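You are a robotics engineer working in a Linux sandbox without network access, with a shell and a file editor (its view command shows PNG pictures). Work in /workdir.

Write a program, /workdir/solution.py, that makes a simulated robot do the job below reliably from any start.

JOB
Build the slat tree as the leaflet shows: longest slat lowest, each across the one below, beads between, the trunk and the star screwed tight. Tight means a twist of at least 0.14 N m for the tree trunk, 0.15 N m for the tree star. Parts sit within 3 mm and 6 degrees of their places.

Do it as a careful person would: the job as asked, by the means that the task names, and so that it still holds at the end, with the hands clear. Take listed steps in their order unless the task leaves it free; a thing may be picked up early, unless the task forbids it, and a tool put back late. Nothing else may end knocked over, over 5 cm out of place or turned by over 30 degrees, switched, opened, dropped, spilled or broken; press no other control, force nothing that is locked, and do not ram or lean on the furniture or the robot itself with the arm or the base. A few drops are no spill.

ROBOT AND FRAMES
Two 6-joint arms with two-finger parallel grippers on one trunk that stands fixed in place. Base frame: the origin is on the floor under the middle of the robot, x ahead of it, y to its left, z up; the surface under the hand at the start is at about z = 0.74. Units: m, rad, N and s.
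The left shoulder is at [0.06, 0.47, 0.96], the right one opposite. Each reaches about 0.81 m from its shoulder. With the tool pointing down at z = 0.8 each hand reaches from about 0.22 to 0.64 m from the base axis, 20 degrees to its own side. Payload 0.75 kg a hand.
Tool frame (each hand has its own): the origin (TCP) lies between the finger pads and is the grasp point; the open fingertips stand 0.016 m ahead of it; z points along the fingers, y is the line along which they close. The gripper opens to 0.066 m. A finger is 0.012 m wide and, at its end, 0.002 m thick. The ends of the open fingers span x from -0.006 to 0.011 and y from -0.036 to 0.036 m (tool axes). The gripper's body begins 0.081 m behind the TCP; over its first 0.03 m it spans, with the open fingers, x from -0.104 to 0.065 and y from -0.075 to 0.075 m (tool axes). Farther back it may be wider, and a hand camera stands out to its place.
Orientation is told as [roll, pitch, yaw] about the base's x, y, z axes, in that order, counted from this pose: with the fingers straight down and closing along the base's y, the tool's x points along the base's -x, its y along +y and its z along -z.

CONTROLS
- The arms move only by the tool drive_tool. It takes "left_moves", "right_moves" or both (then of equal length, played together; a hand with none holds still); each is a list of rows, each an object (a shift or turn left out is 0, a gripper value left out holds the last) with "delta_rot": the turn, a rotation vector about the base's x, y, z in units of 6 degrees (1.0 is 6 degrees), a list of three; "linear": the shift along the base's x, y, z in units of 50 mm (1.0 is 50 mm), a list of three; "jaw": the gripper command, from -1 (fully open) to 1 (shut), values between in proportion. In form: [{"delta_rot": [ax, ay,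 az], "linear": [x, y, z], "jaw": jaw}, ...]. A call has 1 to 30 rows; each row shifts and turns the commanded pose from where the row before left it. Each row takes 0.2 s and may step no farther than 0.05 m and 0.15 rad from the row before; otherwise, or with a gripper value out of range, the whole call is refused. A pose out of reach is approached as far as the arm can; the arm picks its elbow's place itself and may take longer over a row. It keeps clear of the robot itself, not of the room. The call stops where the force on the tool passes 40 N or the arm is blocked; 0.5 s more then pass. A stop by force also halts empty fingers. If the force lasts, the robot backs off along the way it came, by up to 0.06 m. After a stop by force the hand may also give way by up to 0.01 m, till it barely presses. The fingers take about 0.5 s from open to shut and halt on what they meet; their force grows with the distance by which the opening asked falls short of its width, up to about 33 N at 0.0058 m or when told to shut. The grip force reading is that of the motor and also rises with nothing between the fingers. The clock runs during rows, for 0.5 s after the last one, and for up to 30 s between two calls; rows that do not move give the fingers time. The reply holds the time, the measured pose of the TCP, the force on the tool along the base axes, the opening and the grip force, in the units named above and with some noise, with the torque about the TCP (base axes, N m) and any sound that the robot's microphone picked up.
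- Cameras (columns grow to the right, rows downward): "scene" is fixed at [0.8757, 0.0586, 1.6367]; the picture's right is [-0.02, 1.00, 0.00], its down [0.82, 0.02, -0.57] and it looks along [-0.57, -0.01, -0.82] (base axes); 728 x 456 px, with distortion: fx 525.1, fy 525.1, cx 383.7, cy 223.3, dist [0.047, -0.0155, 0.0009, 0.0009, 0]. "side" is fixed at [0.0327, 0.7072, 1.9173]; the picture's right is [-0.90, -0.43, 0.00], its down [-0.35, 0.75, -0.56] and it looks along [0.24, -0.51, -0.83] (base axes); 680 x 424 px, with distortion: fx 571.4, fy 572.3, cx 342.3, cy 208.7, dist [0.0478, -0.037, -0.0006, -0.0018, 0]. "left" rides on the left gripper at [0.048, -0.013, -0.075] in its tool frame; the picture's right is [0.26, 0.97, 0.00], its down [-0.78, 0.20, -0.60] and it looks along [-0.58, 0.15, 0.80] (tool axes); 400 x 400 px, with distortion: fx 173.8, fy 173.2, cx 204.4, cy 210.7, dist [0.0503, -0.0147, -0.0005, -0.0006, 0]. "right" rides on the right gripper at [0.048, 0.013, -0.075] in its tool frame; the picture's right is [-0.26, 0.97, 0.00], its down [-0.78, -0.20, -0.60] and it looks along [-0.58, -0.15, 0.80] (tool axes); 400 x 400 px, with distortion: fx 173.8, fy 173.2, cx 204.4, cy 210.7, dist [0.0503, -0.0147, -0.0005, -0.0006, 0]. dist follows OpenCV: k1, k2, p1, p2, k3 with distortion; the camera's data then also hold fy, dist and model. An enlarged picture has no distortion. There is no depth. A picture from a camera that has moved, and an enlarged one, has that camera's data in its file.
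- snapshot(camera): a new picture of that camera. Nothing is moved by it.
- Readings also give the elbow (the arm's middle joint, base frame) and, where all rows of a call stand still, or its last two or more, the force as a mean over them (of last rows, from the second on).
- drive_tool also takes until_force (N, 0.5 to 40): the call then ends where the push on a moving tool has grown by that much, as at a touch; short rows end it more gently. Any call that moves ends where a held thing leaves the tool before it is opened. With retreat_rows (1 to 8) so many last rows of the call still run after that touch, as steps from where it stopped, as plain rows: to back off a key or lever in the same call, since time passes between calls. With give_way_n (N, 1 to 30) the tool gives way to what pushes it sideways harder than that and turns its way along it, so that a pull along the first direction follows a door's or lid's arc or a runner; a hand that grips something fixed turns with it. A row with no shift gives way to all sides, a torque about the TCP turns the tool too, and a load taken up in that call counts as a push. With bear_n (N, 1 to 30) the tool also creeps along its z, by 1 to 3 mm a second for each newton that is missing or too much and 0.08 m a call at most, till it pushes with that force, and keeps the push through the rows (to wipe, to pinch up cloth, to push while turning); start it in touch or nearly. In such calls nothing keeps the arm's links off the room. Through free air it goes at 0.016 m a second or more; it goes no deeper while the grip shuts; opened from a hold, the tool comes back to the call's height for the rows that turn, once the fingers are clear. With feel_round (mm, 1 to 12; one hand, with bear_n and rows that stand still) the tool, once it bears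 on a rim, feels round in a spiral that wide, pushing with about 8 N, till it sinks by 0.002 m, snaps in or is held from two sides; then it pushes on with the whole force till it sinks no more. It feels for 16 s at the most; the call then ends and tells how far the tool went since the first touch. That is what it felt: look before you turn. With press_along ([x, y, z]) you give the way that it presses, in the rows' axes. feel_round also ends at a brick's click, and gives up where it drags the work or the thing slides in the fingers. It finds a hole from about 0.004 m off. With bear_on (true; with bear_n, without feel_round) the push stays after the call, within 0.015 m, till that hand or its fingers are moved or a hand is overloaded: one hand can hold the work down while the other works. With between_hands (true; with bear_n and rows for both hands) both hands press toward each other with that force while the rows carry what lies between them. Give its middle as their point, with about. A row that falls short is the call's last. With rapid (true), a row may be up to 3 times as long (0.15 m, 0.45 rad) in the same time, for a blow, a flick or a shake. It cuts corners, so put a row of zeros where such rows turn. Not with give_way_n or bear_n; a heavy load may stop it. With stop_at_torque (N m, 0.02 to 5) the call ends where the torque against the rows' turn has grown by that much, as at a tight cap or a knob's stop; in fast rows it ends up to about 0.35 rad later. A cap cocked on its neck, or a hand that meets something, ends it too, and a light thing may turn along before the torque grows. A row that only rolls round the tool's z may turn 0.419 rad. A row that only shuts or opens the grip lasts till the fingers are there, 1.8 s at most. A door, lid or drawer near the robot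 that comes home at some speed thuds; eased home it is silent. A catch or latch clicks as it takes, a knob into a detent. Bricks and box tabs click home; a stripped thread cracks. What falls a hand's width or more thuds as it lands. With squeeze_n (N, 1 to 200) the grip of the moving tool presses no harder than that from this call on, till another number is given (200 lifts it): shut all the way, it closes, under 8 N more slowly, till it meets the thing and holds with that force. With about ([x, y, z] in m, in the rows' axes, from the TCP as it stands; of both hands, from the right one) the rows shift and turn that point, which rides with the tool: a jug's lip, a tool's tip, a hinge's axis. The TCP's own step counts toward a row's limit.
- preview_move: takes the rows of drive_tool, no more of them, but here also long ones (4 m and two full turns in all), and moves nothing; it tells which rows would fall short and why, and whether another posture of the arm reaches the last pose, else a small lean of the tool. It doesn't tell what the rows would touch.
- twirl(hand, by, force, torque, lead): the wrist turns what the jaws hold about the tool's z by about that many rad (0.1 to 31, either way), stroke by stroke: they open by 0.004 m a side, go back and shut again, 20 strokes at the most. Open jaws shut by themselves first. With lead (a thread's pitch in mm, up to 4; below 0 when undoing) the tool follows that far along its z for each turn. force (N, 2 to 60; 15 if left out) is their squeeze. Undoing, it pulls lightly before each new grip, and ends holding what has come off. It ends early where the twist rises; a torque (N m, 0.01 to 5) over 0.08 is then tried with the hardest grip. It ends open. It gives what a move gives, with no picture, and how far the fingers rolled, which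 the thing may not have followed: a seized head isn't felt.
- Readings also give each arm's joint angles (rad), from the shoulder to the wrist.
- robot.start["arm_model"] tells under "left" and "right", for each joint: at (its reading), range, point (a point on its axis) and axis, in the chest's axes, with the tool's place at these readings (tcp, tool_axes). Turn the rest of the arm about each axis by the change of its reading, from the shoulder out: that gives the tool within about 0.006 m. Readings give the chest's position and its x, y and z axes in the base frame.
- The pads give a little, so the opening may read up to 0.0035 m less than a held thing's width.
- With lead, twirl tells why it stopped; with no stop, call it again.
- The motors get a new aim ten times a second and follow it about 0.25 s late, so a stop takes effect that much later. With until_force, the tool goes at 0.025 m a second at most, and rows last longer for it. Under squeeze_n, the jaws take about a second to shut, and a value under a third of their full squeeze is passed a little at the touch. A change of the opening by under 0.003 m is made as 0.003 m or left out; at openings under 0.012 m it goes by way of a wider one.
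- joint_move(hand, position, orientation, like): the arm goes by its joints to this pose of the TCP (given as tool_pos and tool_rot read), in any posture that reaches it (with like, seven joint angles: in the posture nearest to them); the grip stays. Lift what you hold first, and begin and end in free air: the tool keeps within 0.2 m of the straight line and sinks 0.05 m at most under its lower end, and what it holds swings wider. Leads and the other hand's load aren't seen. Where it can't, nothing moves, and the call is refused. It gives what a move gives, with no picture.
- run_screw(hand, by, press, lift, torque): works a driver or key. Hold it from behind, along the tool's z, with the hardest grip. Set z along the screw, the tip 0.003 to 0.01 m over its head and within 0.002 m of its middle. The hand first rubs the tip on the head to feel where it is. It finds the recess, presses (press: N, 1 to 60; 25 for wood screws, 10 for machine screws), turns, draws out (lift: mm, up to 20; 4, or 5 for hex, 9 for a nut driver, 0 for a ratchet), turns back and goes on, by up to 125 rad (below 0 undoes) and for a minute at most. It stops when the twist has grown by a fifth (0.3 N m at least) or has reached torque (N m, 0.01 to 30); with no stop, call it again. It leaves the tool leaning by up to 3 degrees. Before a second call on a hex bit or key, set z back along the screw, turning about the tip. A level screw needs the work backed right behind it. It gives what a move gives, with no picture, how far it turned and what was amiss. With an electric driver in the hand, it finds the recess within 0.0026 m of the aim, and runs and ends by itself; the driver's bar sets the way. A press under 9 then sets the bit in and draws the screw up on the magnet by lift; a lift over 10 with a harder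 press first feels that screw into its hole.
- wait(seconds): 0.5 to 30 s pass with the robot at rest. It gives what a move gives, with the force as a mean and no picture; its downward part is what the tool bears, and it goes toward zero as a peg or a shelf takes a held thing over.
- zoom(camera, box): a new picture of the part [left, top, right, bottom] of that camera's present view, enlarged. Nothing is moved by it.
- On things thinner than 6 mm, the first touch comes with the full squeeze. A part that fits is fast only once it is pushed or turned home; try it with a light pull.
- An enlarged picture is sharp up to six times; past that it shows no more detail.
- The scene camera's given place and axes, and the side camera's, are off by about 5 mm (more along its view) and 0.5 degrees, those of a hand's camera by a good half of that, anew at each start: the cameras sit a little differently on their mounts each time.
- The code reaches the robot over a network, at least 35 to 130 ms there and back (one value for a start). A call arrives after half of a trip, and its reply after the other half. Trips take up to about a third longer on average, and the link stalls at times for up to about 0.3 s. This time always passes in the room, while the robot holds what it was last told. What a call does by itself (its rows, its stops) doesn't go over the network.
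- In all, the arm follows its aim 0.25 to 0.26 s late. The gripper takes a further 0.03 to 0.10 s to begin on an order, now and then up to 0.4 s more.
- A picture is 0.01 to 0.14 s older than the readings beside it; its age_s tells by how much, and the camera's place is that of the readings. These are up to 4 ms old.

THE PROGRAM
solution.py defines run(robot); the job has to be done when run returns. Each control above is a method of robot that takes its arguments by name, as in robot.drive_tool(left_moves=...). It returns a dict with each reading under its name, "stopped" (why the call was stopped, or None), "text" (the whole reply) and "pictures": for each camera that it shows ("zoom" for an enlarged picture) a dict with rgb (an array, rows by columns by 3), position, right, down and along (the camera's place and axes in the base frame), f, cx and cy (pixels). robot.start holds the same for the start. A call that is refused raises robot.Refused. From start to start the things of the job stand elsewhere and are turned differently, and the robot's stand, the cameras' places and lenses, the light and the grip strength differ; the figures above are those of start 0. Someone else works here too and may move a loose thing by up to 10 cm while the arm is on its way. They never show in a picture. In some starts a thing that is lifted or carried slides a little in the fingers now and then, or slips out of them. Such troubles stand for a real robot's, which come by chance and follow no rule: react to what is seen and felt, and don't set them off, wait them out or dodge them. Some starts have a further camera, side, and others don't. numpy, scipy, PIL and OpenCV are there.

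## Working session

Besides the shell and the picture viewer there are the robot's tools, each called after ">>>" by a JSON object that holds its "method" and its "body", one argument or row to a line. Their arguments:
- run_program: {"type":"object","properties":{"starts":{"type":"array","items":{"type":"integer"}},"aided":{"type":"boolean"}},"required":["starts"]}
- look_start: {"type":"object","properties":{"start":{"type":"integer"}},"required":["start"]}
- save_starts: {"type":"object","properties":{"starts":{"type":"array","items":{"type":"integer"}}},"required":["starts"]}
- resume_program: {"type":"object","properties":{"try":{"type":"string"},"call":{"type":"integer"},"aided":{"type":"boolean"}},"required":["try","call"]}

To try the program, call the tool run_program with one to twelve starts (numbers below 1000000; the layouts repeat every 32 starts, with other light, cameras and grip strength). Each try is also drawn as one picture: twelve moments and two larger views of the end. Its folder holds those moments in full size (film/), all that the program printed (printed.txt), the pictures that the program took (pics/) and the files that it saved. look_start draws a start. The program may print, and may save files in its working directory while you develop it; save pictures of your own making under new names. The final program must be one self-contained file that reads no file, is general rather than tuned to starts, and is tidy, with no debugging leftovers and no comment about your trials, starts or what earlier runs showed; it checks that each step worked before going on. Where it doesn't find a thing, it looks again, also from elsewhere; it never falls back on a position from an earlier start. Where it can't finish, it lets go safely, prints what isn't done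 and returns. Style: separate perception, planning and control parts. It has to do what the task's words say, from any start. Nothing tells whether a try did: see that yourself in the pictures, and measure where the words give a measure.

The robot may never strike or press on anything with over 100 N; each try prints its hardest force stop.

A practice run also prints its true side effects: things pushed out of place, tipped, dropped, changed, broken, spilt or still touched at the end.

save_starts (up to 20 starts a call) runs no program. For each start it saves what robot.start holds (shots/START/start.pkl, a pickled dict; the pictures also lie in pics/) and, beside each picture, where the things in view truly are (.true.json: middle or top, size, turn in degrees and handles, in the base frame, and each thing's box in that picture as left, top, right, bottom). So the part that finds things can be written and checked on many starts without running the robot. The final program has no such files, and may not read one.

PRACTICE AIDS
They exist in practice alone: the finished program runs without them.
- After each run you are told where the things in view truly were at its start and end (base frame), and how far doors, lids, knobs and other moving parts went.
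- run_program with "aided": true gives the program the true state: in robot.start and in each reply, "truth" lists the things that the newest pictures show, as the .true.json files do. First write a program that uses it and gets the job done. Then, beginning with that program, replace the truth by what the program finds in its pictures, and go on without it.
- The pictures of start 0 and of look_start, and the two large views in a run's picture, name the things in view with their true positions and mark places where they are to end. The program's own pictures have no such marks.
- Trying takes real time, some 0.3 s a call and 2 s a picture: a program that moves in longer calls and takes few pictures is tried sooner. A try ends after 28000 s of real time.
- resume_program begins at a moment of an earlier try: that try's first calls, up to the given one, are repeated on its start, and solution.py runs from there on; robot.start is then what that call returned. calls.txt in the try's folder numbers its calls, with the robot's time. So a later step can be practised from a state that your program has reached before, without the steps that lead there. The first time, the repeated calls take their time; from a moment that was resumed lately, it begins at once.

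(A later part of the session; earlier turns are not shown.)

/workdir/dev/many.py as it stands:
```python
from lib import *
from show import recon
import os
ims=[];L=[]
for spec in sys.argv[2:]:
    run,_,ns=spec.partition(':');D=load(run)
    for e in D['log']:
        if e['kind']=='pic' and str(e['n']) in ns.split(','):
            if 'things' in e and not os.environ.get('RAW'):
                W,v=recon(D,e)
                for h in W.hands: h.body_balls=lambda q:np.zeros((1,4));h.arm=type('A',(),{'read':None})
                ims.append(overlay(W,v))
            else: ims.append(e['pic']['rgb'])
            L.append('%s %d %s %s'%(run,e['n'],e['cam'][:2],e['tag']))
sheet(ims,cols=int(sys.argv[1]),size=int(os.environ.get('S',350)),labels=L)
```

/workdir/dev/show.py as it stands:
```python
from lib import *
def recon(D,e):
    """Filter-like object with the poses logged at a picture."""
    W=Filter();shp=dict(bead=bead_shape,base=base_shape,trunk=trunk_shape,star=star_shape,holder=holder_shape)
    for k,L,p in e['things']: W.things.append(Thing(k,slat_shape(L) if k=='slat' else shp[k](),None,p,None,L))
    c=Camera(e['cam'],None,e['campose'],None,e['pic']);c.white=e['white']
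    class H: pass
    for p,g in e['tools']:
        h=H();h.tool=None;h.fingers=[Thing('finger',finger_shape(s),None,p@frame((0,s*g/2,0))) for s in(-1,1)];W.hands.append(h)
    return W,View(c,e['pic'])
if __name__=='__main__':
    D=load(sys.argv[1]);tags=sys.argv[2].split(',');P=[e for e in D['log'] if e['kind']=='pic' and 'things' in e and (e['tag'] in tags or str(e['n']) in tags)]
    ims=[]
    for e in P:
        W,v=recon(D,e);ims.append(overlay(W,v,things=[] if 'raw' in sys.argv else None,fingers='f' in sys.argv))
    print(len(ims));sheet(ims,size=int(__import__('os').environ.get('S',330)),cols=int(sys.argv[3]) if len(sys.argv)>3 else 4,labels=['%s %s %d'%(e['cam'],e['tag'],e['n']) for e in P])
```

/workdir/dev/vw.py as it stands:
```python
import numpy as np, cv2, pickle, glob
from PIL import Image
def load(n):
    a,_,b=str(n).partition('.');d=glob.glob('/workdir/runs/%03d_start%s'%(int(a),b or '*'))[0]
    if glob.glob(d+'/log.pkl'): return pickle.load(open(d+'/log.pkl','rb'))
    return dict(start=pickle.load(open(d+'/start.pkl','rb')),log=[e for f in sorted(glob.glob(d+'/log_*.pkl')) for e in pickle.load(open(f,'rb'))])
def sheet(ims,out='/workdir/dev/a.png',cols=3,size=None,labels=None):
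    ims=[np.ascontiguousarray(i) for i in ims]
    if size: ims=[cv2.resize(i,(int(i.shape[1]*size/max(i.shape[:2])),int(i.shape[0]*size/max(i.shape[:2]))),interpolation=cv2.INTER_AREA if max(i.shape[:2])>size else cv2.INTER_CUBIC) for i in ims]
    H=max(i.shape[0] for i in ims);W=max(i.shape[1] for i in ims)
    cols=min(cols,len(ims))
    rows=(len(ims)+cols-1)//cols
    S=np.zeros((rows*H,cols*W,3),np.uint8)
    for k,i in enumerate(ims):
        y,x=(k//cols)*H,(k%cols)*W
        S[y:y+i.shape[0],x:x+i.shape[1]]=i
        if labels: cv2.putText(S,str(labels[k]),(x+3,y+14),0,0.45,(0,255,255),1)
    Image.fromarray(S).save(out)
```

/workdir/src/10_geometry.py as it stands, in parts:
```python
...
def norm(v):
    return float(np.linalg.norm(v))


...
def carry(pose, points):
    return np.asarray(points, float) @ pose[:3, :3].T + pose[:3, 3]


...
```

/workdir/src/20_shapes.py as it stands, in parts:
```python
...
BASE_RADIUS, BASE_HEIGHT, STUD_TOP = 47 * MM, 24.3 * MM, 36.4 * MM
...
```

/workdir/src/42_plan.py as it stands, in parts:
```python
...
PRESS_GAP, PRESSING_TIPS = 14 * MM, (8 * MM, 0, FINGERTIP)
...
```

```bash
cd /workdir; cat > dev/tr.sh <<'E'
#!/bin/bash
# tr.sh RUN.START FROM TO [exclude pattern]
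r=$(printf %03d ${1%.*}); awk -v a=$2 -v b=$3 '$1+0>=a && $1+0<=b' /workdir/runs/${r}_start${1#*.}/trace.txt | cut -c1-${W:-125} | grep -Ev "${4:-press }"
E
chmod +x dev/tr.sh; dev/tr.sh 25.51 836 872 "press | \. "; cd dev; python - <<'E'
from lib import *
np.set_printoptions(precision=1)
D=load('25.51')
for e in D['log']:
    if e['kind']=='move': last=e['r']
    if e['kind']=='pic' and 'things' in e and 835<e['n']<872:
        b=[p for k,L,p in e['things'] if k=='base'][0];tp=e['tools'][0][0];tips=carry(tp,PRESSING_TIPS)-carry(b,(0,0,BASE_HEIGHT))
        T=[t for t in e['truth'] if 'base' in t['name']];U=[t for t in e['truth'] if 'star' in t['name']]
        print(e['n'],e['cam'][:2],e['tag'],'tips',tips*1000,'%.0f'%(norm(tips[:2])*1000),[(t['centre'],t['yaw'],t['tilt']) for t in T+U],last['left_contact_force'])
E
cd ..; dev/tr.sh 25.50 1056 1082
```

```text
 837  1326      again TR3(-3)
 843  1337      again SL0(-20)
 843  1337      again SL3(-10)
 843  1337      again BE0(-8)
 843  1337      again tr9(10) sl7(4) SL0(-18) SL4(-9) BE0(-8) be9(9) be9(8) sl9(9)
 844  1337      again ba7(21) TR4(-2) SL0(-9)
 844  1337      again sl7(7)
 844  1337      again TR5(0) sl9(12)
 846  1349   roll 4.90 False 0.02 q6 2.50
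 847  1350   stroke (False, 0.02, 'q6 2.51', 'z 178.8')
 847  1350  screw_star
 847  1350   regrip G(right star lean0 off0 c0.00) base 3.14
 849  1352      again BA5(5) sl9(16) sl9(34) SL3(-2) sl9(63) sl9(21) st9(82) sl9(69)
 849  1352      again SL4(-1)
 850  1357    roll -3.14 False -0.01 q6 -0.63
 852  1359    holds (True, 0.0112)
 854  1367   roll 3.02 False 0.07 q6 2.39
 855  1368   stroke (False, -0.01, 'q6 2.40', 'z 178.0')
 855  1368   regrip G(right star lean0 off0 c0.00) base 3.14
 858  1372    roll -3.14 False -0.03 q6 -0.75
 861  1376    holds (True, 0.0112)
 863  1384   roll 3.15 False 0.0 q6 2.39
 864  1386   stroke (False, -0.01, 'q6 2.40', 'z 177.9')
 864  1386   regrip G(right star lean0 off0 c0.00) base 3.14
 867  1390    roll -3.14 False -0.04 q6 -0.74
 870  1393    holds (True, 0.0112)
 870  1393   SETBACK the fingertips are not on the base
 870  1393  recover 1
836 le hold_down tips [-7.9 90.7 30.6] 91 [([0.336, -0.045, 0.759], -49.0, 0), ([0.336, -0.046, 0.977], 15.0, 0)] [2.6, -0.3, 1.3]
837 le hold_down tips [-8.  90.9 30.3] 91 [([0.336, -0.045, 0.759], -49.0, 0), ([0.336, -0.046, 0.977], 15.0, 0)] [2.6, -0.3, 1.3]
843 le hold_down tips [ 4.9 35.4  2. ] 36 [([0.336, -0.045, 0.758], -49.0, 0), ([0.336, -0.046, 0.977], 15.0, 0)] [-2.4, 2.3, 18.4]
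844 le hold_down tips [ 5.  35.3  2. ] 36 [([0.336, -0.045, 0.758], -49.0, 0), ([0.336, -0.046, 0.977], 15.0, 0)] [-2.4, 2.3, 18.4]
849 ri regrip tips [ 7.2 34.5  1.2] 35 [([0.336, -0.046, 0.758], -50.0, 0), ([0.336, -0.046, 0.977], 94.0, 0)] [-1.8, 0.6, 16.8]
851 ri regrip tips [ 7.4 34.8  1.2] 36 [([0.336, -0.046, 0.758], -50.0, 0), ([0.336, -0.046, 0.977], 94.0, 0)] [-0.2, 0.6, 16.4]
857 ri regrip tips [ 9.4 38.2  1.4] 39 [([0.334, -0.051, 0.758], -56.0, 0), ([0.334, -0.051, 0.976], -80.0, 0)] [-1.0, -0.2, 15.4]
859 ri regrip tips [ 9.2 38.8  1.4] 40 [([0.334, -0.051, 0.758], -56.0, 0), ([0.334, -0.051, 0.976], -80.0, 0)] [0.5, 0.9, 16.0]
866 ri regrip tips [10.7 40.9  1.4] 42 [([0.333, -0.053, 0.758], -58.0, 0), ([0.333, -0.053, 0.976], 100.0, 0)] [-0.5, -0.6, 17.3]
868 ri regrip tips [10.6 41.3  1.4] 43 [([0.333, -0.053, 0.758], -58.0, 0), ([0.333, -0.053, 0.976], 100.0, 0)] [-1.0, -0.1, 17.2]
1056  1662   roll 0.04 False 0.2 q6 1.38
1057  1663   roll 0.04 False 0.28 q6 1.40
1058  1665   stroke (True, 0.19, 'q6 1.41', 'z 174.6')
1058  1665  check_tree
1064  1686   locate_tree
1066  1686    . scz 0.0mm 0.0deg ho8 ba8 sl8 SL2 sl9 sl9 sl9 st9 sl9 0.6s
1066  1686      again SL4(-1)
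1066  1686   check_slats
1067  1686    . lez 0.1mm 0.1deg ho9 0.2s
1068  1686    . scz 0.0mm 0.0deg ho9 ba8 sl9 SL5 sl9 sl9 sl9 be8 st9 sl9 1.0s
1068  1686      again SL5(1)
1069  1686    . siz 0.1mm 0.0deg ho9 ba9 sl9 sl9 sl9 st9 sl9 0.5s
1069  1686    measure_slats [-1.3 -0.2  1.   2.2 -2.1]
1069  1686    SETBACK not all slats are to be seen in their places
1069  1686  recover 1
1069  1686   look_again
1069  1686    locate_tree
1071  1686     . scz 0.0mm 0.0deg ho8 ba8 sl8 SL4 sl9 sl9 sl9 st9 sl9 0.9s
1071  1686       again SL4(-1)
1071  1686    inspect_top
1073  1686    . sc 0.0mm 0.0deg ho9 ba9 sl9 sl9 sl9 st9 sl9 0.5s
1073  1686    . si 0.0mm 0.0deg ho9 ba9 sl9 sl9 sl8 st9 sl8 0.2s
1074  1686    . scz 0.0mm 0.0deg ho7 ba8 sl8 SL4 sl9 sl9 sl9 st9 sl9 0.8s
1075  1686    . scz 0.0mm 0.0deg ho7 ba9 sl9 sl9 TR0 0.3s
1076  1686    . scz 0.0mm 0.0deg ho8 ba9 sl9 sl9 sl9 0.4s
1077  1686    . scz 0.0mm 0.0deg ho8 0.0s
1077  1686    = holder(3,4) base(3,4) slat115(3,3) slat65(2,3) slat165(3,3) slat190(3,3) slat90(3,3) bead(3,4) bead(3,4) bead
1077  1686  check_tree
1077  1686   locate_tree
1079  1686    . scz 0.0mm 0.0deg ho9 ba8 sl8 SL4 sl9 sl9 sl9 st9 sl9 0.9s
1079  1686      again SL4(-2)
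1079  1686   check_slats
1080  1686    . lez 0.0mm 0.0deg ho9 0.2s
1081  1686    . scz 0.0mm 0.0deg ho9 ba8 sl9 sl6 sl9 sl9 sl9 st9 sl9 0.7s
1082  1686    . siz 0.0mm 0.0deg ho9 ba9 sl9 sl9 sl9 st9 sl9 0.6s
1082  1686    measure_slats [-1.3 -0.2  1.1  2.2  0.6]
1082  1686  clear_hands
```

```bash
cd /workdir/dev; S=600 python many.py 2 25.50:1068,1069
```

```text
(no output)
```

View /workdir/dev/a.png

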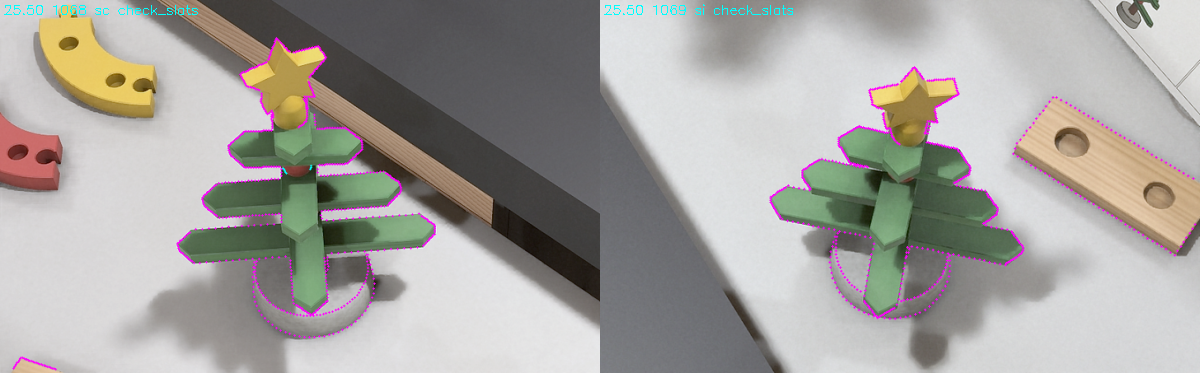

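```bash
cd /workdir; dev/tr.sh 25.50 484 530 "press | \. (sc|si)" | head -40; dev/tr.sh 25.50 597 625 "press | \. "; dev/tr.sh 25.45 20 130 "press | \. " | head -24
```

```text
 485   822   . lez 0.6mm 0.2deg ba9 sl9 sl9 be9 be9 be9 be7 tr9 0.2s
 486   822   . ri 0.7mm 0.0deg ho9 ba8 sl9? sl9 sl9 SL0 be9 be9 be9 st9 tr9 0.5s
 486   822  add_layer
 487   828   pick G(left slat140 lean-15 off0 c1.70)
 490   832    . le 0.6mm 0.2deg sl9 sl9 be9 0.2s
 492   834    . le 0.2mm 0.1deg sl8 sl9 be9 0.1s
 496   840    holds (False, 0.007)
 496   840    SETBACK the fingers missed the slat
 496   840  recover 1
 498   843   look_again
 500   851    locate_tree
 502   851    inspect_top
 511   851    = holder(3,4) base(3,4) slat115(3,3) slat65(3,3) slat165(3,3) slat190(3,3) slat90(3,3) bead(3,4) bead(3,4) bead
 511   851  add_layer
 512   862   pick G(left slat140 lean-25 off0 c2.10)
 515   866    . le 0.2mm 0.3deg sl7 be9 sl9 0.1s
 517   868    . le 0.1mm 0.1deg sl6 be9 sl9 0.1s
 521   874    holds (True, 0.023)
 523   876    . le 0.3mm 0.1deg sl8 be9 sl8! 0.2s
 523   876      again sl9!(106)
 523   876      again sl9!(107)
 523   876      again sl9!(107)
 524   876    . lez 0.0mm 0.0deg sl9! 0.1s
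 524   876      again sl9!(-1)
 524   876      again sl9!(0)
 524   876      again sl9!(-6)
 524   876    = ('gap 23.0', 'in hand', '[-2.5  0.   2.1]', '[-0.   2.5  0.7]')
 524   876   thread left trunk 0.005
 527   885    . le 0.6mm 0.3deg ho9 ba9 sl9 sl8 be8 be9 tr8 sl9! 0.3s
 527   885      again sl8!(66)
 527   885      again sl8!(60)
 527   885      again sl8!(61)
 528   885    . lez 0.9mm 0.2deg ba9 sl9 sl9 be9 tr8 SL5 0.4s
 528   885      again sl9!(-7)
 528   885      again sl9!(-6)
 528   885      again sl9!(-1)
 597   964    SETBACK the slat does not go over its pin
 597   964  recover 2
 598   968   put_aside left
 598   968    SETBACK there is no place to lay the slat down
 598   968  recover 3
 598   968   put_aside left
 598   968   look_again
 599   973    locate_tree
 601   973    inspect_top
 607   973    = holder(3,4) base(3,4) slat115(3,3) slat65(3,3) slat165(3,3) slat190(3,3) slat90(3,3) bead(3,4) bead(3,4) bead
 607   973  add_layer
 607   973   thread left trunk 0.005
 610   983      again sl7(47)
 611   983      again sl8(74)
 623   996    line_up (False, '[-0.1  1.6 -3.5]')
  28    56   = holder(3,4) base(3,4) slat165(3,4) slat115(3,4) slat65(3,3) slat190(3,3) slat90(3,4) slat140(3,4) bead(1,3) be
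  28    56  place_base
  28    56   SETBACK the bead is out of reach
  28    56  recover 1
  28    56   look_again
  34    56    = holder(3,4) base(3,4) slat165(3,4) slat115(3,4) slat65(3,3) slat190(3,3) slat90(3,4) slat140(3,4) bead(3,4) b
  34    56  place_base
  35    63   pick G(right bead lean0 off0 c0.00)
  44    76    holds (True, 0.0198)
  47    78    = ('gap 19.8', 'in hand', '[ 0.9 -0.3 -0.4]', '[ 0.3 -0.4 -0. ]')
  47    78   put_aside right
  47    78    set_down right
  59   102   pick G(right bead lean0 off0 c0.00)
  68   114    holds (True, 0.0186)
  71   116    = ('gap 18.6', 'in hand', '[-2.5 -0.1 -0.7]', '[0.2 0.1 0. ]')
  71   116   put_aside right
  71   116    set_down right
  83   137   pick G(right bead lean0 off0 c0.00)
  92   152    holds (True, 0.0198)
  95   154    = ('gap 19.8', 'in hand', '[-0.8 -0.1 -0.7]', '[ 0.4 -1.4 -0. ]')
  95   154   put_aside right
  95   154    set_down right
  98   166       again BE0(-38)
  98   166       again be7(31)
```

```bash
cd /workdir; ls; wc -l src/*; cat dev/opt.py; df -h /workdir | tail -1
```

```text
dev
pics
runs
shots
solution.py
src
start0
   149 src/10_geometry.py
   171 src/20_shapes.py
   297 src/30_estimate.py
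   299 src/32_filter.py
    65 src/34_hand.py
   275 src/36_scene.py
   154 src/40_space.py
   320 src/42_plan.py
   157 src/50_control.py
   241 src/54_skills.py
   387 src/60_job.py
  2515 total
/dev/vda        252G  7.2G   74G   9% /
```

```bash
cd /workdir; cat src/10_geometry* src/20_shapes* src/30_estimate*
```

```text
"""Builds the slat tree: trunk on the base, six crossed slats with beads between, star on top.

Parts of this file:
  geometry    rigid motions and the arms' kinematics
  shapes      models of the kit's parts and of the hands
  perception  one filter that fits those models to pictures; it also calibrates arms and cameras
  planning    clearances, grasps, places and paths
  control     moving and gripping with a soft, sticky arm
  job         the leaflet's steps, each with its check
"""
from collections import Counter
from functools import partial

import cv2
import numpy as np
from scipy.sparse.csgraph import dijkstra
from scipy.spatial import ConvexHull
from scipy.spatial.distance import cdist
from scipy.spatial.transform import Rotation

# ======================================================================================
# Geometry
# ======================================================================================

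MM = 0.001
DEG = np.pi / 180
UP = np.array([0.0, 0.0, 1.0])
POINTING_DOWN = np.diag([-1.0, 1.0, -1.0])


def norm(v):
    return float(np.linalg.norm(v))


def unit(v):
    return np.asarray(v, float) / max(norm(v), 1e-12)


def wrap(angle, period=2 * np.pi):
    return (angle + period / 2) % period - period / 2


def turn(vector):
    return Rotation.from_rotvec(vector).as_matrix()


def turn_vector(matrix):
    return Rotation.from_matrix(matrix).as_rotvec()


def turn_x(a):
    return np.array([[1, 0, 0], [0, np.cos(a), -np.sin(a)], [0, np.sin(a), np.cos(a)]])


def turn_y(a):
    return np.array([[np.cos(a), 0, np.sin(a)], [0, 1, 0], [-np.sin(a), 0, np.cos(a)]])


def turn_z(a):
    return np.array([[np.cos(a), -np.sin(a), 0], [np.sin(a), np.cos(a), 0], [0, 0, 1]])


def frame(place=(0, 0, 0), axes=None):
    pose = np.eye(4)
    pose[:3, 3] = place
    if axes is not None:
        pose[:3, :3] = axes
    return pose


def inverse(pose):
    return frame(-pose[:3, :3].T @ pose[:3, 3], pose[:3, :3].T)


def carry(pose, points):
    return np.asarray(points, float) @ pose[:3, :3].T + pose[:3, 3]


def shifted(pose, shift):
    return frame(pose[:3, 3] + shift, pose[:3, :3])


def heading(pose):
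    """Direction of the pose's x axis seen from above."""
    return float(np.arctan2(pose[1, 0], pose[0, 0]))


def slant(pose):
    """Angle between the pose's z axis and the vertical."""
    return float(np.arccos(min(1.0, abs(pose[2, 2]))))


def adjoint(pose):
    """Takes a twist (shift, turn) in the pose's own axes to one about the base's origin."""
    axes = pose[:3, :3]
    return np.block([[axes, np.cross(pose[:3, 3], axes.T).T], [np.zeros((3, 3)), axes]])


def tool_axes(yaw, lean):
    """Tool axes whose fingers point down and, by the lean, forward along the yaw."""
    return turn_z(yaw) @ turn_y(-lean) @ POINTING_DOWN


class Chain:
    """One arm as azimuth, shoulder, elbow, forearm roll, wrist pitch and wrist roll."""

    TO_TOOL = np.array([[0.0, 0, 1], [0, 1, 0], [-1, 0, 0]])

    def __init__(self, model, chest):
        points = carry(chest, model['point'])
        self.shoulder = points[1]
        self.upper = norm(points[3] - points[1])
        self.fore = norm(points[5] - points[3])
        self.hand = norm(carry(chest, model['tcp']) - points[5])

    def links(self, q):
        """Places of the elbow and the wrist, the six joint axes and the tool's pose."""
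        a = turn_z(q[0]) @ turn_y(q[1])
        b = a @ turn_y(q[2])
        c = b @ turn_x(q[3]) @ turn_y(q[4])
        elbow = self.shoulder + self.upper * a[:, 0]
        wrist = elbow + self.fore * b[:, 0]
        axes = np.array([UP, a[:, 1], a[:, 1], b[:, 0], c[:, 1], c[:, 0]])
        return elbow, wrist, axes, frame(wrist + self.hand * c[:, 0], c @ turn_x(q[5]) @ self.TO_TOOL)

    def pose(self, q):
        return self.links(q)[3]

    def twists(self, q):
        elbow, wrist, axes, _ = self.links(q)
        points = np.array([self.shoulder, self.shoulder, elbow, wrist, wrist, wrist])
        return np.vstack([np.cross(points, axes).T, axes.T])

    def wrist(self, pose):
        return pose[:3, 3] - self.hand * pose[:3, 2]

    def stretch(self, pose):
        return norm(self.wrist(pose) - self.shoulder)

    def joints(self, pose):
        d = self.wrist(pose) - self.shoulder
        span, a, b = norm(d), self.upper, self.fore
        azimuth = np.arctan2(d[1], d[0])
        rise = np.arctan2(d[2], np.hypot(d[0], d[1])) + np.arccos(min(1, (a * a + span ** 2 - b * b) / (2 * a * span)))
        bend = np.pi - np.arccos(max(-1, (a * a + b * b - span ** 2) / (2 * a * b)))
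        m = (turn_z(azimuth) @ turn_y(bend - rise)).T @ pose[:3, :3] @ self.TO_TOOL.T
        return np.array([azimuth, -rise, bend, np.arctan2(m[1, 0], -m[2, 0]),
                         np.arccos(np.clip(m[0, 0], -1, 1)), np.arctan2(m[0, 1], m[0, 2])])


# ======================================================================================
# Shapes. A part's origin is the middle of its underside, with z along its hole.
# ======================================================================================

TABLE_Z = 0.74
BASE_RADIUS, BASE_HEIGHT, STUD_TOP = 47 * MM, 24.3 * MM, 36.4 * MM
COLLAR_RADIUS, COLLAR_HEIGHT, ROD_RADIUS, TRUNK_HEIGHT = 13 * MM, 34 * MM, 3 * MM, 186 * MM
SLAT_LENGTHS = [190 * MM, 165 * MM, 140 * MM, 115 * MM, 90 * MM, 65 * MM]
SLAT_WIDTH, SLAT_HEIGHT, HOLE_RADIUS = 23.6 * MM, 10.8 * MM, 3.5 * MM
BEAD_RADIUS, BEAD_HEIGHT = 10.3 * MM, 14.8 * MM
STAR_HEIGHT, STAR_RADIUS, STAR_THICKNESS = 67 * MM, 28 * MM, 11.3 * MM
TRUNK_SEAT, STAR_SEAT = 5 * MM, 8 * MM      # floors of the holder's two pockets
POCKET_OFFSET = 40 * MM
FINGERTIP = 16 * MM                         # ahead of the TCP
PAD = 10 * MM                               # the middle of the pinch, ahead of the TCP
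FULL_GAP = 66 * MM


class Solid:
    """A convex piece of a thing. Its outline is looked for in pictures unless paint is None."""

    def __init__(self, points, paint, coarse=None, waist=(0, -np.inf, np.inf)):
        """The waist is an axis and two bounds on it, beyond which lie the ends of a long thing."""
        self.points, self.paint, self.waist = np.asarray(points, float), paint, waist
        self.coarse = self.points if coarse is None else coarse
        self.planes = np.unique(ConvexHull(self.coarse).equations.round(6), axis=0)
        self.middle = (self.coarse.min(0) + self.coarse.max(0)) / 2
        self.radius = np.linalg.norm(self.coarse - self.middle, axis=1).max()
        self.girth = np.ptp(self.coarse, axis=0).min()

    def stretches(self, points, eye, pixel):
        """Masks that split outline points, each with whether it is a landmark."""
        axis, low, high = self.waist
        below, above = points[:, axis] < low, points[:, axis] > high
        return [(~below & ~above, False), (below, True), (above, True)]


class Plank(Solid):
    """A lacquered board. A side that is seen at a glancing angle mirrors the table and hardly shows its paint."""

    def blur(self, points, eye):
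        """How far within the outline the paint may seem to end."""
        sides = self.planes[np.abs(self.planes[:, 2]) < 0.01]
        rays = (eye - points) / np.linalg.norm(eye - points, axis=1)[:, None]
        glances = rays @ sides[:, :3].T
        pale = (points @ sides[:, :3].T + sides[:, 3] > -0.9 * MM) & (glances > 0) & (glances < 0.3)
        return self.girth * (pale * glances / np.hypot(glances, rays[:, 2:] + 1e-9)).max(1)


class Rim:
    """A circular edge within a thing's outline, seen only from the side that it faces."""

    def __init__(self, radius, z, paint, facing=1):
        self.points, self.paint, self.facing = rings([(radius, z)], 48), paint, facing
        self.middle, self.radius, self.girth = np.array([0, 0, z]), radius, 2 * radius

    def faces(self, eye, pixel):
        return self.facing * (eye - self.middle)[2] > 0.4 * norm(eye - self.middle) and self.radius > 5 * pixel

    def stretches(self, points, eye, pixel):
        return [(np.full(len(points), self.faces(eye, pixel)), False)]


class Mouth(Rim):
    """One end of a hole: dark within (paint 'hole'), or bounding the paint where one sees right through."""

    def __init__(self, z, other_z, paint):
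        super().__init__(HOLE_RADIUS, z, paint, np.sign(z - other_z))
        self.other_z = other_z

    def stretches(self, points, eye, pixel):
        share = (self.other_z - eye[2]) / (self.middle[2] - eye[2] + 1e-9)
        room = self.radius - np.linalg.norm(eye[:2] + share * (points - eye)[:, :2], axis=1)
        return [((room < 0) & self.faces(eye, pixel) if self.paint == 'hole' else room > max(4 * pixel, 0.3 * MM), True)]


def rings(profile, count):
    a = np.arange(count) * 2 * np.pi / count
    return np.concatenate([np.c_[r * np.cos(a), r * np.sin(a), np.full(count, z)] for r, z in profile])


def lathe(profile_mm, paint, waist_mm=(-np.inf, np.inf)):
    profile = np.array(profile_mm) * MM
    return Solid(rings(profile, 48), paint, rings(profile, 12), (2, *np.multiply(waist_mm, MM)))


def box(low_mm, high_mm, paint=None):
    ends = np.array([low_mm, high_mm]) * MM
    return Solid([[x, y, z] for x in ends[:, 0] for y in ends[:, 1] for z in ends[:, 2]], paint)


def hole(height, paint):
    ends = 0.7 * MM, height - 0.7 * MM
    return [Mouth(z, other_z, look) for z, other_z in (ends, ends[::-1]) for look in ('hole', paint)]


def slat_shape(length):
    layers = []
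    for z, inset in ((0, 0.6 * MM), (0.6 * MM, 0), (SLAT_HEIGHT - 0.6 * MM, 0), (SLAT_HEIGHT, 0.6 * MM)):
        end, side = length / 2 - 0.3 * MM - 1.41 * inset, SLAT_WIDTH / 2 - inset
        neck = end - 0.92 * side
        layers.append([(x, y, z) for x, y in ((end, 0), (neck, side), (-neck, side), (-end, 0), (-neck, -side), (neck, -side))])
    return [Plank(np.concatenate(layers), 'green', waist=(0, 10 * MM - length / 2, length / 2 - 10 * MM))] + hole(SLAT_HEIGHT, 'green')


def bead_shape():
    return [lathe([(8.6, 0), (10, 2.2), (10.3, 4.2), (10.3, 10.6), (10, 12.6), (8.6, 14.8)], 'red')] + hole(BEAD_HEIGHT, 'red')


def base_shape():
    return [lathe([(47, 0), (45, 22), (43.1, 24.3)], 'stone'), Rim(43.1 * MM, BASE_HEIGHT, 'stone'),
            lathe([(3.85, 24.3), (3.85, 35.4), (2.85, 36.4)], 'yellow')]


def trunk_shape():
    return [lathe([(12, 0), (12.9, 1), (12.9, 33), (12, 34)], 'brown', (35, np.inf)),
            lathe([(2.8, 34), (2.8, 185), (1.9, 186)], 'yellow', (0, 184.5))]


def star_shape():
    middle = np.array([0, STAR_HEIGHT - STAR_RADIUS])
    pieces = [lathe([(11, 0), (11, 11), (8.5, 18), (5, 25)], 'yellow')]
    for k in range(5):
        corners = [middle + r * np.array([np.sin(a), np.cos(a)]) for r, a in
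                   ((0, 0), (0.48 * STAR_RADIUS, (72 * k - 36) * DEG), (STAR_RADIUS, 72 * k * DEG),
                    (0.48 * STAR_RADIUS, (72 * k + 36) * DEG))]
        pieces.append(Solid([[x, s * STAR_THICKNESS / 2, z] for x, z in corners for s in (-1, 1)], 'yellow'))
    return pieces


def holder_shape():
    return [box((-74.9, -30, 0), (74.9, 30, 15.3), 'wood')]


def finger_shape(side):
    """A finger in tool axes, with its pad on the plane y = 0, from sections (half width, y, y, z)."""
    sections = [(7, 0, 2, 16), (12, 0, 9, -10), (19, 5, 17, -38), (29, 7, 27, -52), (27, 7, 27, -81)]
    corners = MM * np.array([[(s * x, side * y, z) for s in (-1, 1) for y in (inner, outer)] for x, inner, outer, z in sections])
    return [Solid(corners[:3].reshape(-1, 3), None), Solid(corners[2:].reshape(-1, 3), None)]


DECK = box((-300, -700, 778), (181, 700, 841))    # the robot's own platform, in the base frame

# Balls (x, y, z, radius) in tool axes: the finger rail, the wrist, the bracket and the camera.
PALM_BALLS = MM * np.array(
    [(x, y, -96, 17) for x in (-15, 15) for y in (-60, -36, -12, 12, 36, 60)]
    + [(0, 0, z, 32) for z in (-125, -150, -175, -200)]
    + [(-45, 0, -125, 20), (-80, -10, -110, 25), (-80, 10, -110, 25), (53, -13, -80, 13), (53, 13, -80, 13)], float)

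# Balls that fill a finger, from its tip on, with its pad on the plane y = 0.
FINGER_BALLS = MM * np.array([(side * x, y, z, radius) for x, y, z, radius in (
    (4, 1, 13, 3), (5, 2, 5, 4), (7, 4, -7, 5), (9, 7, -21, 7), (11, 11, -37, 9), (17, 17, -55, 13), (17, 17, -72, 13))
    for side in (-1, 1)], float)


def balls_of(kind, length):
    """Balls that roughly fill a part, the one at its middle first."""
    if kind == 'slat':
        ends = length / 2 / MM - 11
        return MM * np.array([(x, 0, 5, 12) for x in np.r_[0, np.linspace(-ends, ends, 8)]])
    if kind == 'holder':
        return MM * np.array([(x, 0, 0, 33) for x in (0, -55, -28, 28, 55)], float)
    if kind == 'base':
        return np.c_[np.vstack([(0, 0, 12 * MM), rings([(33 * MM, 12 * MM)], 10)]), np.full(11, 16 * MM)]
    return MM * np.array({'bead': [(0, 0, 7, 11)], 'star': [(0, 0, 39, 28), (0, 0, 7, 12)],
                          'trunk': [(0, 0, z, 15 if z < 34 else 7) for z in (90, 10, 24, 45, 60, 75, 105, 120, 150, 180)]}[kind], float)


def carry_balls(pose, balls):
    return np.c_[carry(pose, balls[:, :3]), balls[:, 3]]

# ======================================================================================
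# Perception, 1: frames whose poses are estimated, and pictures
# ======================================================================================


class Node:
    """A rigid frame. Its error is a twist in its own axes, held in the filter's columns."""

    def __init__(self, columns, local, parent=None):
        self.columns, self.local, self.parent = columns, local, parent

    def pose(self):
        return self.local if self.parent is None else self.parent.pose() @ self.local

    def place(self):
        return self.pose()[:3, 3].copy()

    def twists(self, size):
        """How the frame moves with each of the filter's errors."""
        result = np.zeros((6, size)) if self.parent is None else self.parent.twists(size)
        if self.columns is not None:
            result[:, self.columns] = adjoint(self.pose())
        return result

    def pivot(self):
        """The frame, in its own axes, in which it is apt to shift and turn."""
        return np.eye(4)

    def value(self):
        return self.local

    def assign(self, value, error):
        self.local = value @ frame(error[:3], turn(error[3:]))


class ArmNode(Node):
    """The tool's true pose: the joints as read, plus their offsets and their sag under gravity."""

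    SPREAD = np.r_[np.array([1.5, 2, 2.5, 3, 3, 4]) * DEG, np.array([1, 1, 0.5]) * DEG, [1 * MM] * 3]

    def __init__(self, columns, chain):
        super().__init__(columns, np.zeros(len(self.SPREAD)))
        self.chain, self.read, self.cache = chain, None, (None, None)

    @staticmethod
    def influence(q):
        result = np.hstack([np.eye(6), np.zeros((6, 3))])
        forearm = np.cos(q[1] + q[2])
        tool = forearm * np.cos(q[4]) - np.sin(q[1] + q[2]) * np.sin(q[4]) * np.cos(q[3])
        result[1, 6] = 0.7 * np.cos(q[1]) + 0.5 * forearm + 0.1 * tool - 0.8
        result[2, 7] = forearm + 0.2 * tool - 0.9
        result[4, 8] = tool
        return result

    def true_pose(self, q):
        return shifted(self.chain.pose(q + self.influence(q) @ self.local[:9]), self.local[9:])

    def joints_for(self, pose):
        """The readings at which the tool truly has this pose."""
        q = self.chain.joints(shifted(pose, -self.local[9:]))
        return q - self.influence(q - self.local[:6]) @ self.local[:9]

    def pose(self):
        key = self.read.tobytes() + self.local.tobytes()
        if key != self.cache[0]:
            self.cache = key, self.true_pose(self.read)
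        return self.cache[1]

    def twists(self, size):
        result, influence = np.zeros((6, size)), self.influence(self.read)
        joints = self.chain.twists(self.read + influence @ self.local[:9])
        result[:, self.columns] = np.hstack([joints @ influence, np.eye(6)[:, :3]])
        return result

    def assign(self, value, error):
        self.local = value + error


class Thing(Node):
    def __init__(self, kind, shape, columns, local, parent=None, length=0.0):
        super().__init__(columns, local, parent)
        self.kind, self.shape, self.length = kind, shape, length
        self.solids = [piece for piece in shape if isinstance(piece, Solid)]
        self.credit, self.witnesses = 1, set()      # how often, and by which cameras, it was confirmed

    def mounted(self):
        return isinstance(self.parent, Thing)

    def held(self):
        return self.parent is not None and not self.mounted()

    def root(self):
        return self.parent.root() if self.mounted() else self

    def lying(self):
        return slant(self.pose()) > 45 * DEG

    def pivot(self):
        if self.held():
            return inverse(self.local) @ frame((0, 0, PAD))
        return frame(axes=self.local[:3, :3].T)

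    def balls(self):
        return carry_balls(self.pose(), balls_of(self.kind, self.length))

    def above(self, height):
        """The point on its axis at a height over its underside."""
        return carry(self.pose(), (0, 0, height))


def sample(image, pixels):
    """Bilinear samples of an image at an array of (column, row)."""
    flat = np.ascontiguousarray(pixels, np.float32).reshape(-1, 2)
    rows = -(-max(len(flat), 1) // 1000)
    padded = np.zeros((rows * 1000, 2), np.float32)
    padded[:len(flat)] = flat
    values = cv2.remap(image, padded.reshape(rows, 1000, 2), None, cv2.INTER_LINEAR, borderMode=cv2.BORDER_REPLICATE)
    return values.reshape((-1,) + image.shape[2:])[:len(flat)].reshape(pixels.shape[:-1] + image.shape[2:])


def given_pose(picture):
    left, _, right = np.linalg.svd(np.array([picture['right'], picture['down'], picture['along']], float).T)
    return frame(picture['position'], left @ right)


def white_of(rgb):
    """A camera's colour cast, from the bright and nearly grey pixels."""
    pixels = rgb[::2, ::2].reshape(-1, 3).astype(float)
    grey = pixels[(pixels.max(1) > 110) & (pixels.max(1) < 250) & (pixels.min(1) > 0.75 * pixels.max(1))]
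    if len(grey) < 300:
        return np.array([1.05, 1.0, 0.92])
    white = np.median(grey, axis=0)
    return white / white[1]


class Lens:
    def __init__(self, picture):
        self.focal = np.array([picture['f'], picture.get('fy') or picture['f']], float)
        self.centre = np.array([picture['cx'], picture['cy']], float)
        self.distortion = picture.get('dist')
        self.size = np.array(picture['rgb'].shape[1::-1])

    def pixels(self, points):
        """Pixels of points that are given in the camera's axes."""
        depth = np.maximum(points[..., 2], 1e-3)
        x, y = points[..., 0] / depth, points[..., 1] / depth
        if self.distortion is not None:
            k1, k2, p1, p2, k3 = self.distortion
            r2 = np.minimum(x * x + y * y, 3.0)
            gain = 1 + k1 * r2 + k2 * r2 ** 2 + k3 * r2 ** 3
            x, y = x * gain + 2 * p1 * x * y + p2 * (r2 + 2 * x * x), y * gain + p1 * (r2 + 2 * y * y) + 2 * p2 * x * y
        return np.clip(np.stack([x, y], -1) * self.focal + self.centre, -2e4, 2e4)

    def rays(self, pixels):
        pixels = np.asarray(pixels, float)
        rays = np.concatenate([(pixels - self.centre) / self.focal, np.ones(pixels.shape[:-1] + (1,))], -1)
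        for _ in range(5):
            rays[..., :2] += (pixels - self.pixels(rays)) / self.focal
        return rays

    def shows(self, pixels, border=0):
        return ((pixels >= border) & (pixels <= self.size - 1 - border)).all(-1)


class Camera(Node):
    def __init__(self, name, columns, local, parent, picture):
        super().__init__(columns, local, parent)
        self.name, self.given, self.lens, self.white = name, local, Lens(picture), white_of(picture['rgb'])


class View:
    """A picture, with maps that are about 1 where it has a paint's colour and 0 where it is grey."""

    TINTS = ('green', 'red', 'yellow', 'wood')

    def __init__(self, camera, picture):
        self.camera, self.lens = camera, Lens(picture)
        self.rgb = (picture['rgb'] / camera.white).astype(np.float32)
        clipped = np.clip((picture['rgb'].min(-1, keepdims=True) - 225.0) / 25, 0, 1).astype(np.float32)
        self.rgb += clipped * (self.rgb[..., 1:2] - self.rgb)
        self.smooth = cv2.GaussianBlur(self.rgb, (0, 0), 0.7)
        red, green, blue = np.moveaxis(np.log(self.smooth + 6), -1, 0)
        a, b = red - green, green - blue
        yellow = np.minimum(np.minimum((b - a) / 0.33, b / 0.6), (a + 0.08) / 0.2)
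        self.maps = {'green': np.minimum(-a / 0.28, (b + 0.08) / 0.3), 'red': (a - np.abs(b)) / 0.6, 'yellow': yellow,
                     'wood': np.minimum(np.minimum(a / 0.22, b / 0.27), np.minimum(1.5 - 5 * (b - a), 1.0 - 10 * (a - b))),
                     'stone': np.minimum(1.3 - 6 * np.hypot(a, b), (green - 3.3) / 0.8)}
        self.maps['brown'] = np.minimum(np.minimum(a / 0.35, b / 0.25), 2 - 3.5 * (a - b))
        self.maps = {paint: np.clip(values, 0, 1) for paint, values in self.maps.items()}

    def pixels(self, points):
        return self.lens.pixels(carry(inverse(self.camera.pose()), points))

    def slopes(self, points):
        """Pixels per metre, as an array of points by 2 by 3."""
        steps = self.pixels(points[:, None] + 1e-5 * np.vstack([np.eye(3), np.zeros(3)]))
        return ((steps[:, :3] - steps[:, 3:]) / 1e-5).transpose(0, 2, 1)

    def on_level(self, pixels, z):
        """Where the rays through pixels meet a height; far away for those that never do."""
        pose = self.camera.pose()
        rays = self.lens.rays(pixels) @ pose[:3, :3].T
        return pose[:3, 3] + rays * ((z - pose[2, 3]) / np.minimum(rays[..., 2], -1e-3))[..., None]

    def paint(self, name, pixels):
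        return sample(self.maps[name], pixels)

    def find_edges(self, paint, pixels, normals, reach):
        """For outline points: how far along its normal the picture has each edge, and whether it has one."""
        steps = np.arange(-np.ceil(reach.max()) - 3, np.ceil(reach.max()) + 3.1, 0.5)
        lines = pixels[:, None] + normals[:, None] * steps[None, :, None]
        rows, inner = np.arange(len(pixels)), np.arange(6, len(steps) - 7)
        nearness = np.where(np.abs(steps[inner]) <= reach[:, None], np.exp(-(steps[inner] / reach[:, None]) ** 2), 0)
        if paint in self.TINTS:
            painted = self.paint(paint, lines)
            painted = painted > np.clip(0.55 * painted.max(1, keepdims=True), 0.22, 0.5)      # glare pales a paint
            score = nearness * (painted[:, inner] & ~painted[:, inner + 1] & ~painted[:, inner + 4])
            best = inner[score.argmax(1)]
            colours = sample(self.rgb, lines[rows[:, None], best[:, None] + np.arange(-6, 7)])
            # Only the hue that the ground lacks is measured, so shadows beside the edge have no say.
            ground = colours[:, 10:].mean(1) + 1
            hue = colours[:, :4].mean(1) + 1
            hue -= ground * ((hue * ground).sum(1) / (ground ** 2).sum(1))[:, None]
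            tint = np.einsum('nsc,nc->ns', colours, hue / (np.linalg.norm(hue, axis=1)[:, None] + 1e-6))
            peak = tint[:, :7].argmax(1)
            inside, outside = tint[rows, peak], tint[:, 10:].mean(1)
            cover = np.clip((tint - outside[:, None]) / np.maximum(inside - outside, 1)[:, None], 0, 1)
            cover[np.arange(13) < peak[:, None]] = 1
            offset = steps[best - 6] + 0.5 * (cover.sum(1) - 0.5)
            found = (score.max(1) > 0) & (inside - outside > 4)
        else:
            colours = sample(self.smooth, lines)
            change = colours[:, 2:] - colours[:, :-2]
            level = colours[:, 1:-1].mean(-1) + 25
            strength = (change.mean(-1) if paint == 'hole' else np.linalg.norm(change, axis=-1) / 1.7) / level
            here, before, after = strength[:, inner - 1], strength[:, inner - 2], strength[:, inner]
            good = (here >= before) & (here > after) & (here > (0.012 if paint == 'stone' else 0.03))
            if paint in self.maps:
                good &= self.paint(paint, lines[:, inner - 4]) > 0.5
            score = nearness * good * np.sqrt(np.maximum(here, 0))
            k = score.argmax(1)
            here, before, after = here[rows, k], before[rows, k], after[rows, k]
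            offset = steps[inner[k]] + 0.25 * (after - before) / np.maximum(2 * here - before - after, 1e-9)
            found = score.max(1) > 0
        return offset, found & self.lens.shows(pixels + normals * offset[:, None], 3)


def outline(view, thing, piece):
    """Points on a piece's outline (in the thing's axes) and their normals in the picture, away from the paint."""
    nothing = np.zeros((0, 3)), np.zeros((0, 2))
    to_camera = inverse(view.camera.pose()) @ thing.pose()
    points, seen = piece.points, carry(to_camera, piece.points)
    if seen[:, 2].max() < 0.02 or (isinstance(piece, Rim) and piece.radius * view.lens.focal[0] < 3 * seen[0, 2]):
        return nothing
    if seen[:, 2].min() < 0.015:
        front = seen[:, 2] >= 0.015
        a, b = np.meshgrid(np.flatnonzero(front), np.flatnonzero(~front))
        share = ((seen[a, 2] - 0.015) / (seen[a, 2] - seen[b, 2]))[..., None]
        points = np.vstack([points[front], (points[a] * (1 - share) + points[b] * share).reshape(-1, 3)])
        seen = carry(to_camera, points)
    flat = seen[:, :2] / seen[:, 2:] * view.lens.focal + view.lens.centre
    if (flat.max(0) < 0).any() or (flat.min(0) > view.lens.size).any():
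        return nothing
    a = cv2.convexHull(flat.astype(np.float32), returnPoints=False)[:, 0]
    b = np.roll(a, -1)
    sides = flat[b] - flat[a]
    lengths = np.linalg.norm(sides, axis=1) + 1e-9
    ends = np.r_[0, np.cumsum(lengths)]
    along = np.arange(1.0, ends[-1], max(2.0, ends[-1] / 3000))
    k = np.searchsorted(ends, along) - 1
    share = (along - ends[k]) / lengths[k]
    share = (share * seen[a[k], 2] / (share * seen[a[k], 2] + (1 - share) * seen[b[k], 2]))[:, None]
    samples = points[a[k]] * (1 - share) + points[b[k]] * share
    normals = np.c_[sides[k, 1], -sides[k, 0]] / lengths[k, None]
    normals *= np.sign(((flat[a[k]] - flat[a].mean(0)) * normals).sum(1))[:, None]
    keep = view.lens.shows(view.lens.pixels(carry(to_camera, samples)), 4)
    return samples[keep], normals[keep] * (-1 if isinstance(piece, Mouth) and piece.paint != 'hole' else 1)


def ray_spans(eye, points, pose, solid, margin):
    """Where the rays from the eye (0) through the points (1) enter and leave a slightly grown solid."""
    back = inverse(pose)
    start = carry(back, eye)
    rates = (carry(back, points) - start) @ solid.planes[:, :3].T
    room = margin - (solid.planes[:, :3] @ start + solid.planes[:, 3])
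    crossing = room / np.where(np.abs(rates) < 1e-12, 1e-12, rates)
    return np.where(rates < 0, crossing, -np.inf).max(1), np.where(rates >= 0, crossing, np.inf).min(1)


def ray_gaps(eye, points, middles):
    """For each ray and each of some places: how near it passes, and where along it."""
    rays, towards = points - eye, middles - eye
    along = np.maximum(rays @ towards.T / (rays ** 2).sum(1)[:, None], 0)
    squares = (towards ** 2).sum(1) - along ** 2 * (rays ** 2).sum(1)[:, None]
    return np.sqrt(np.maximum(squares, 0)), along
```

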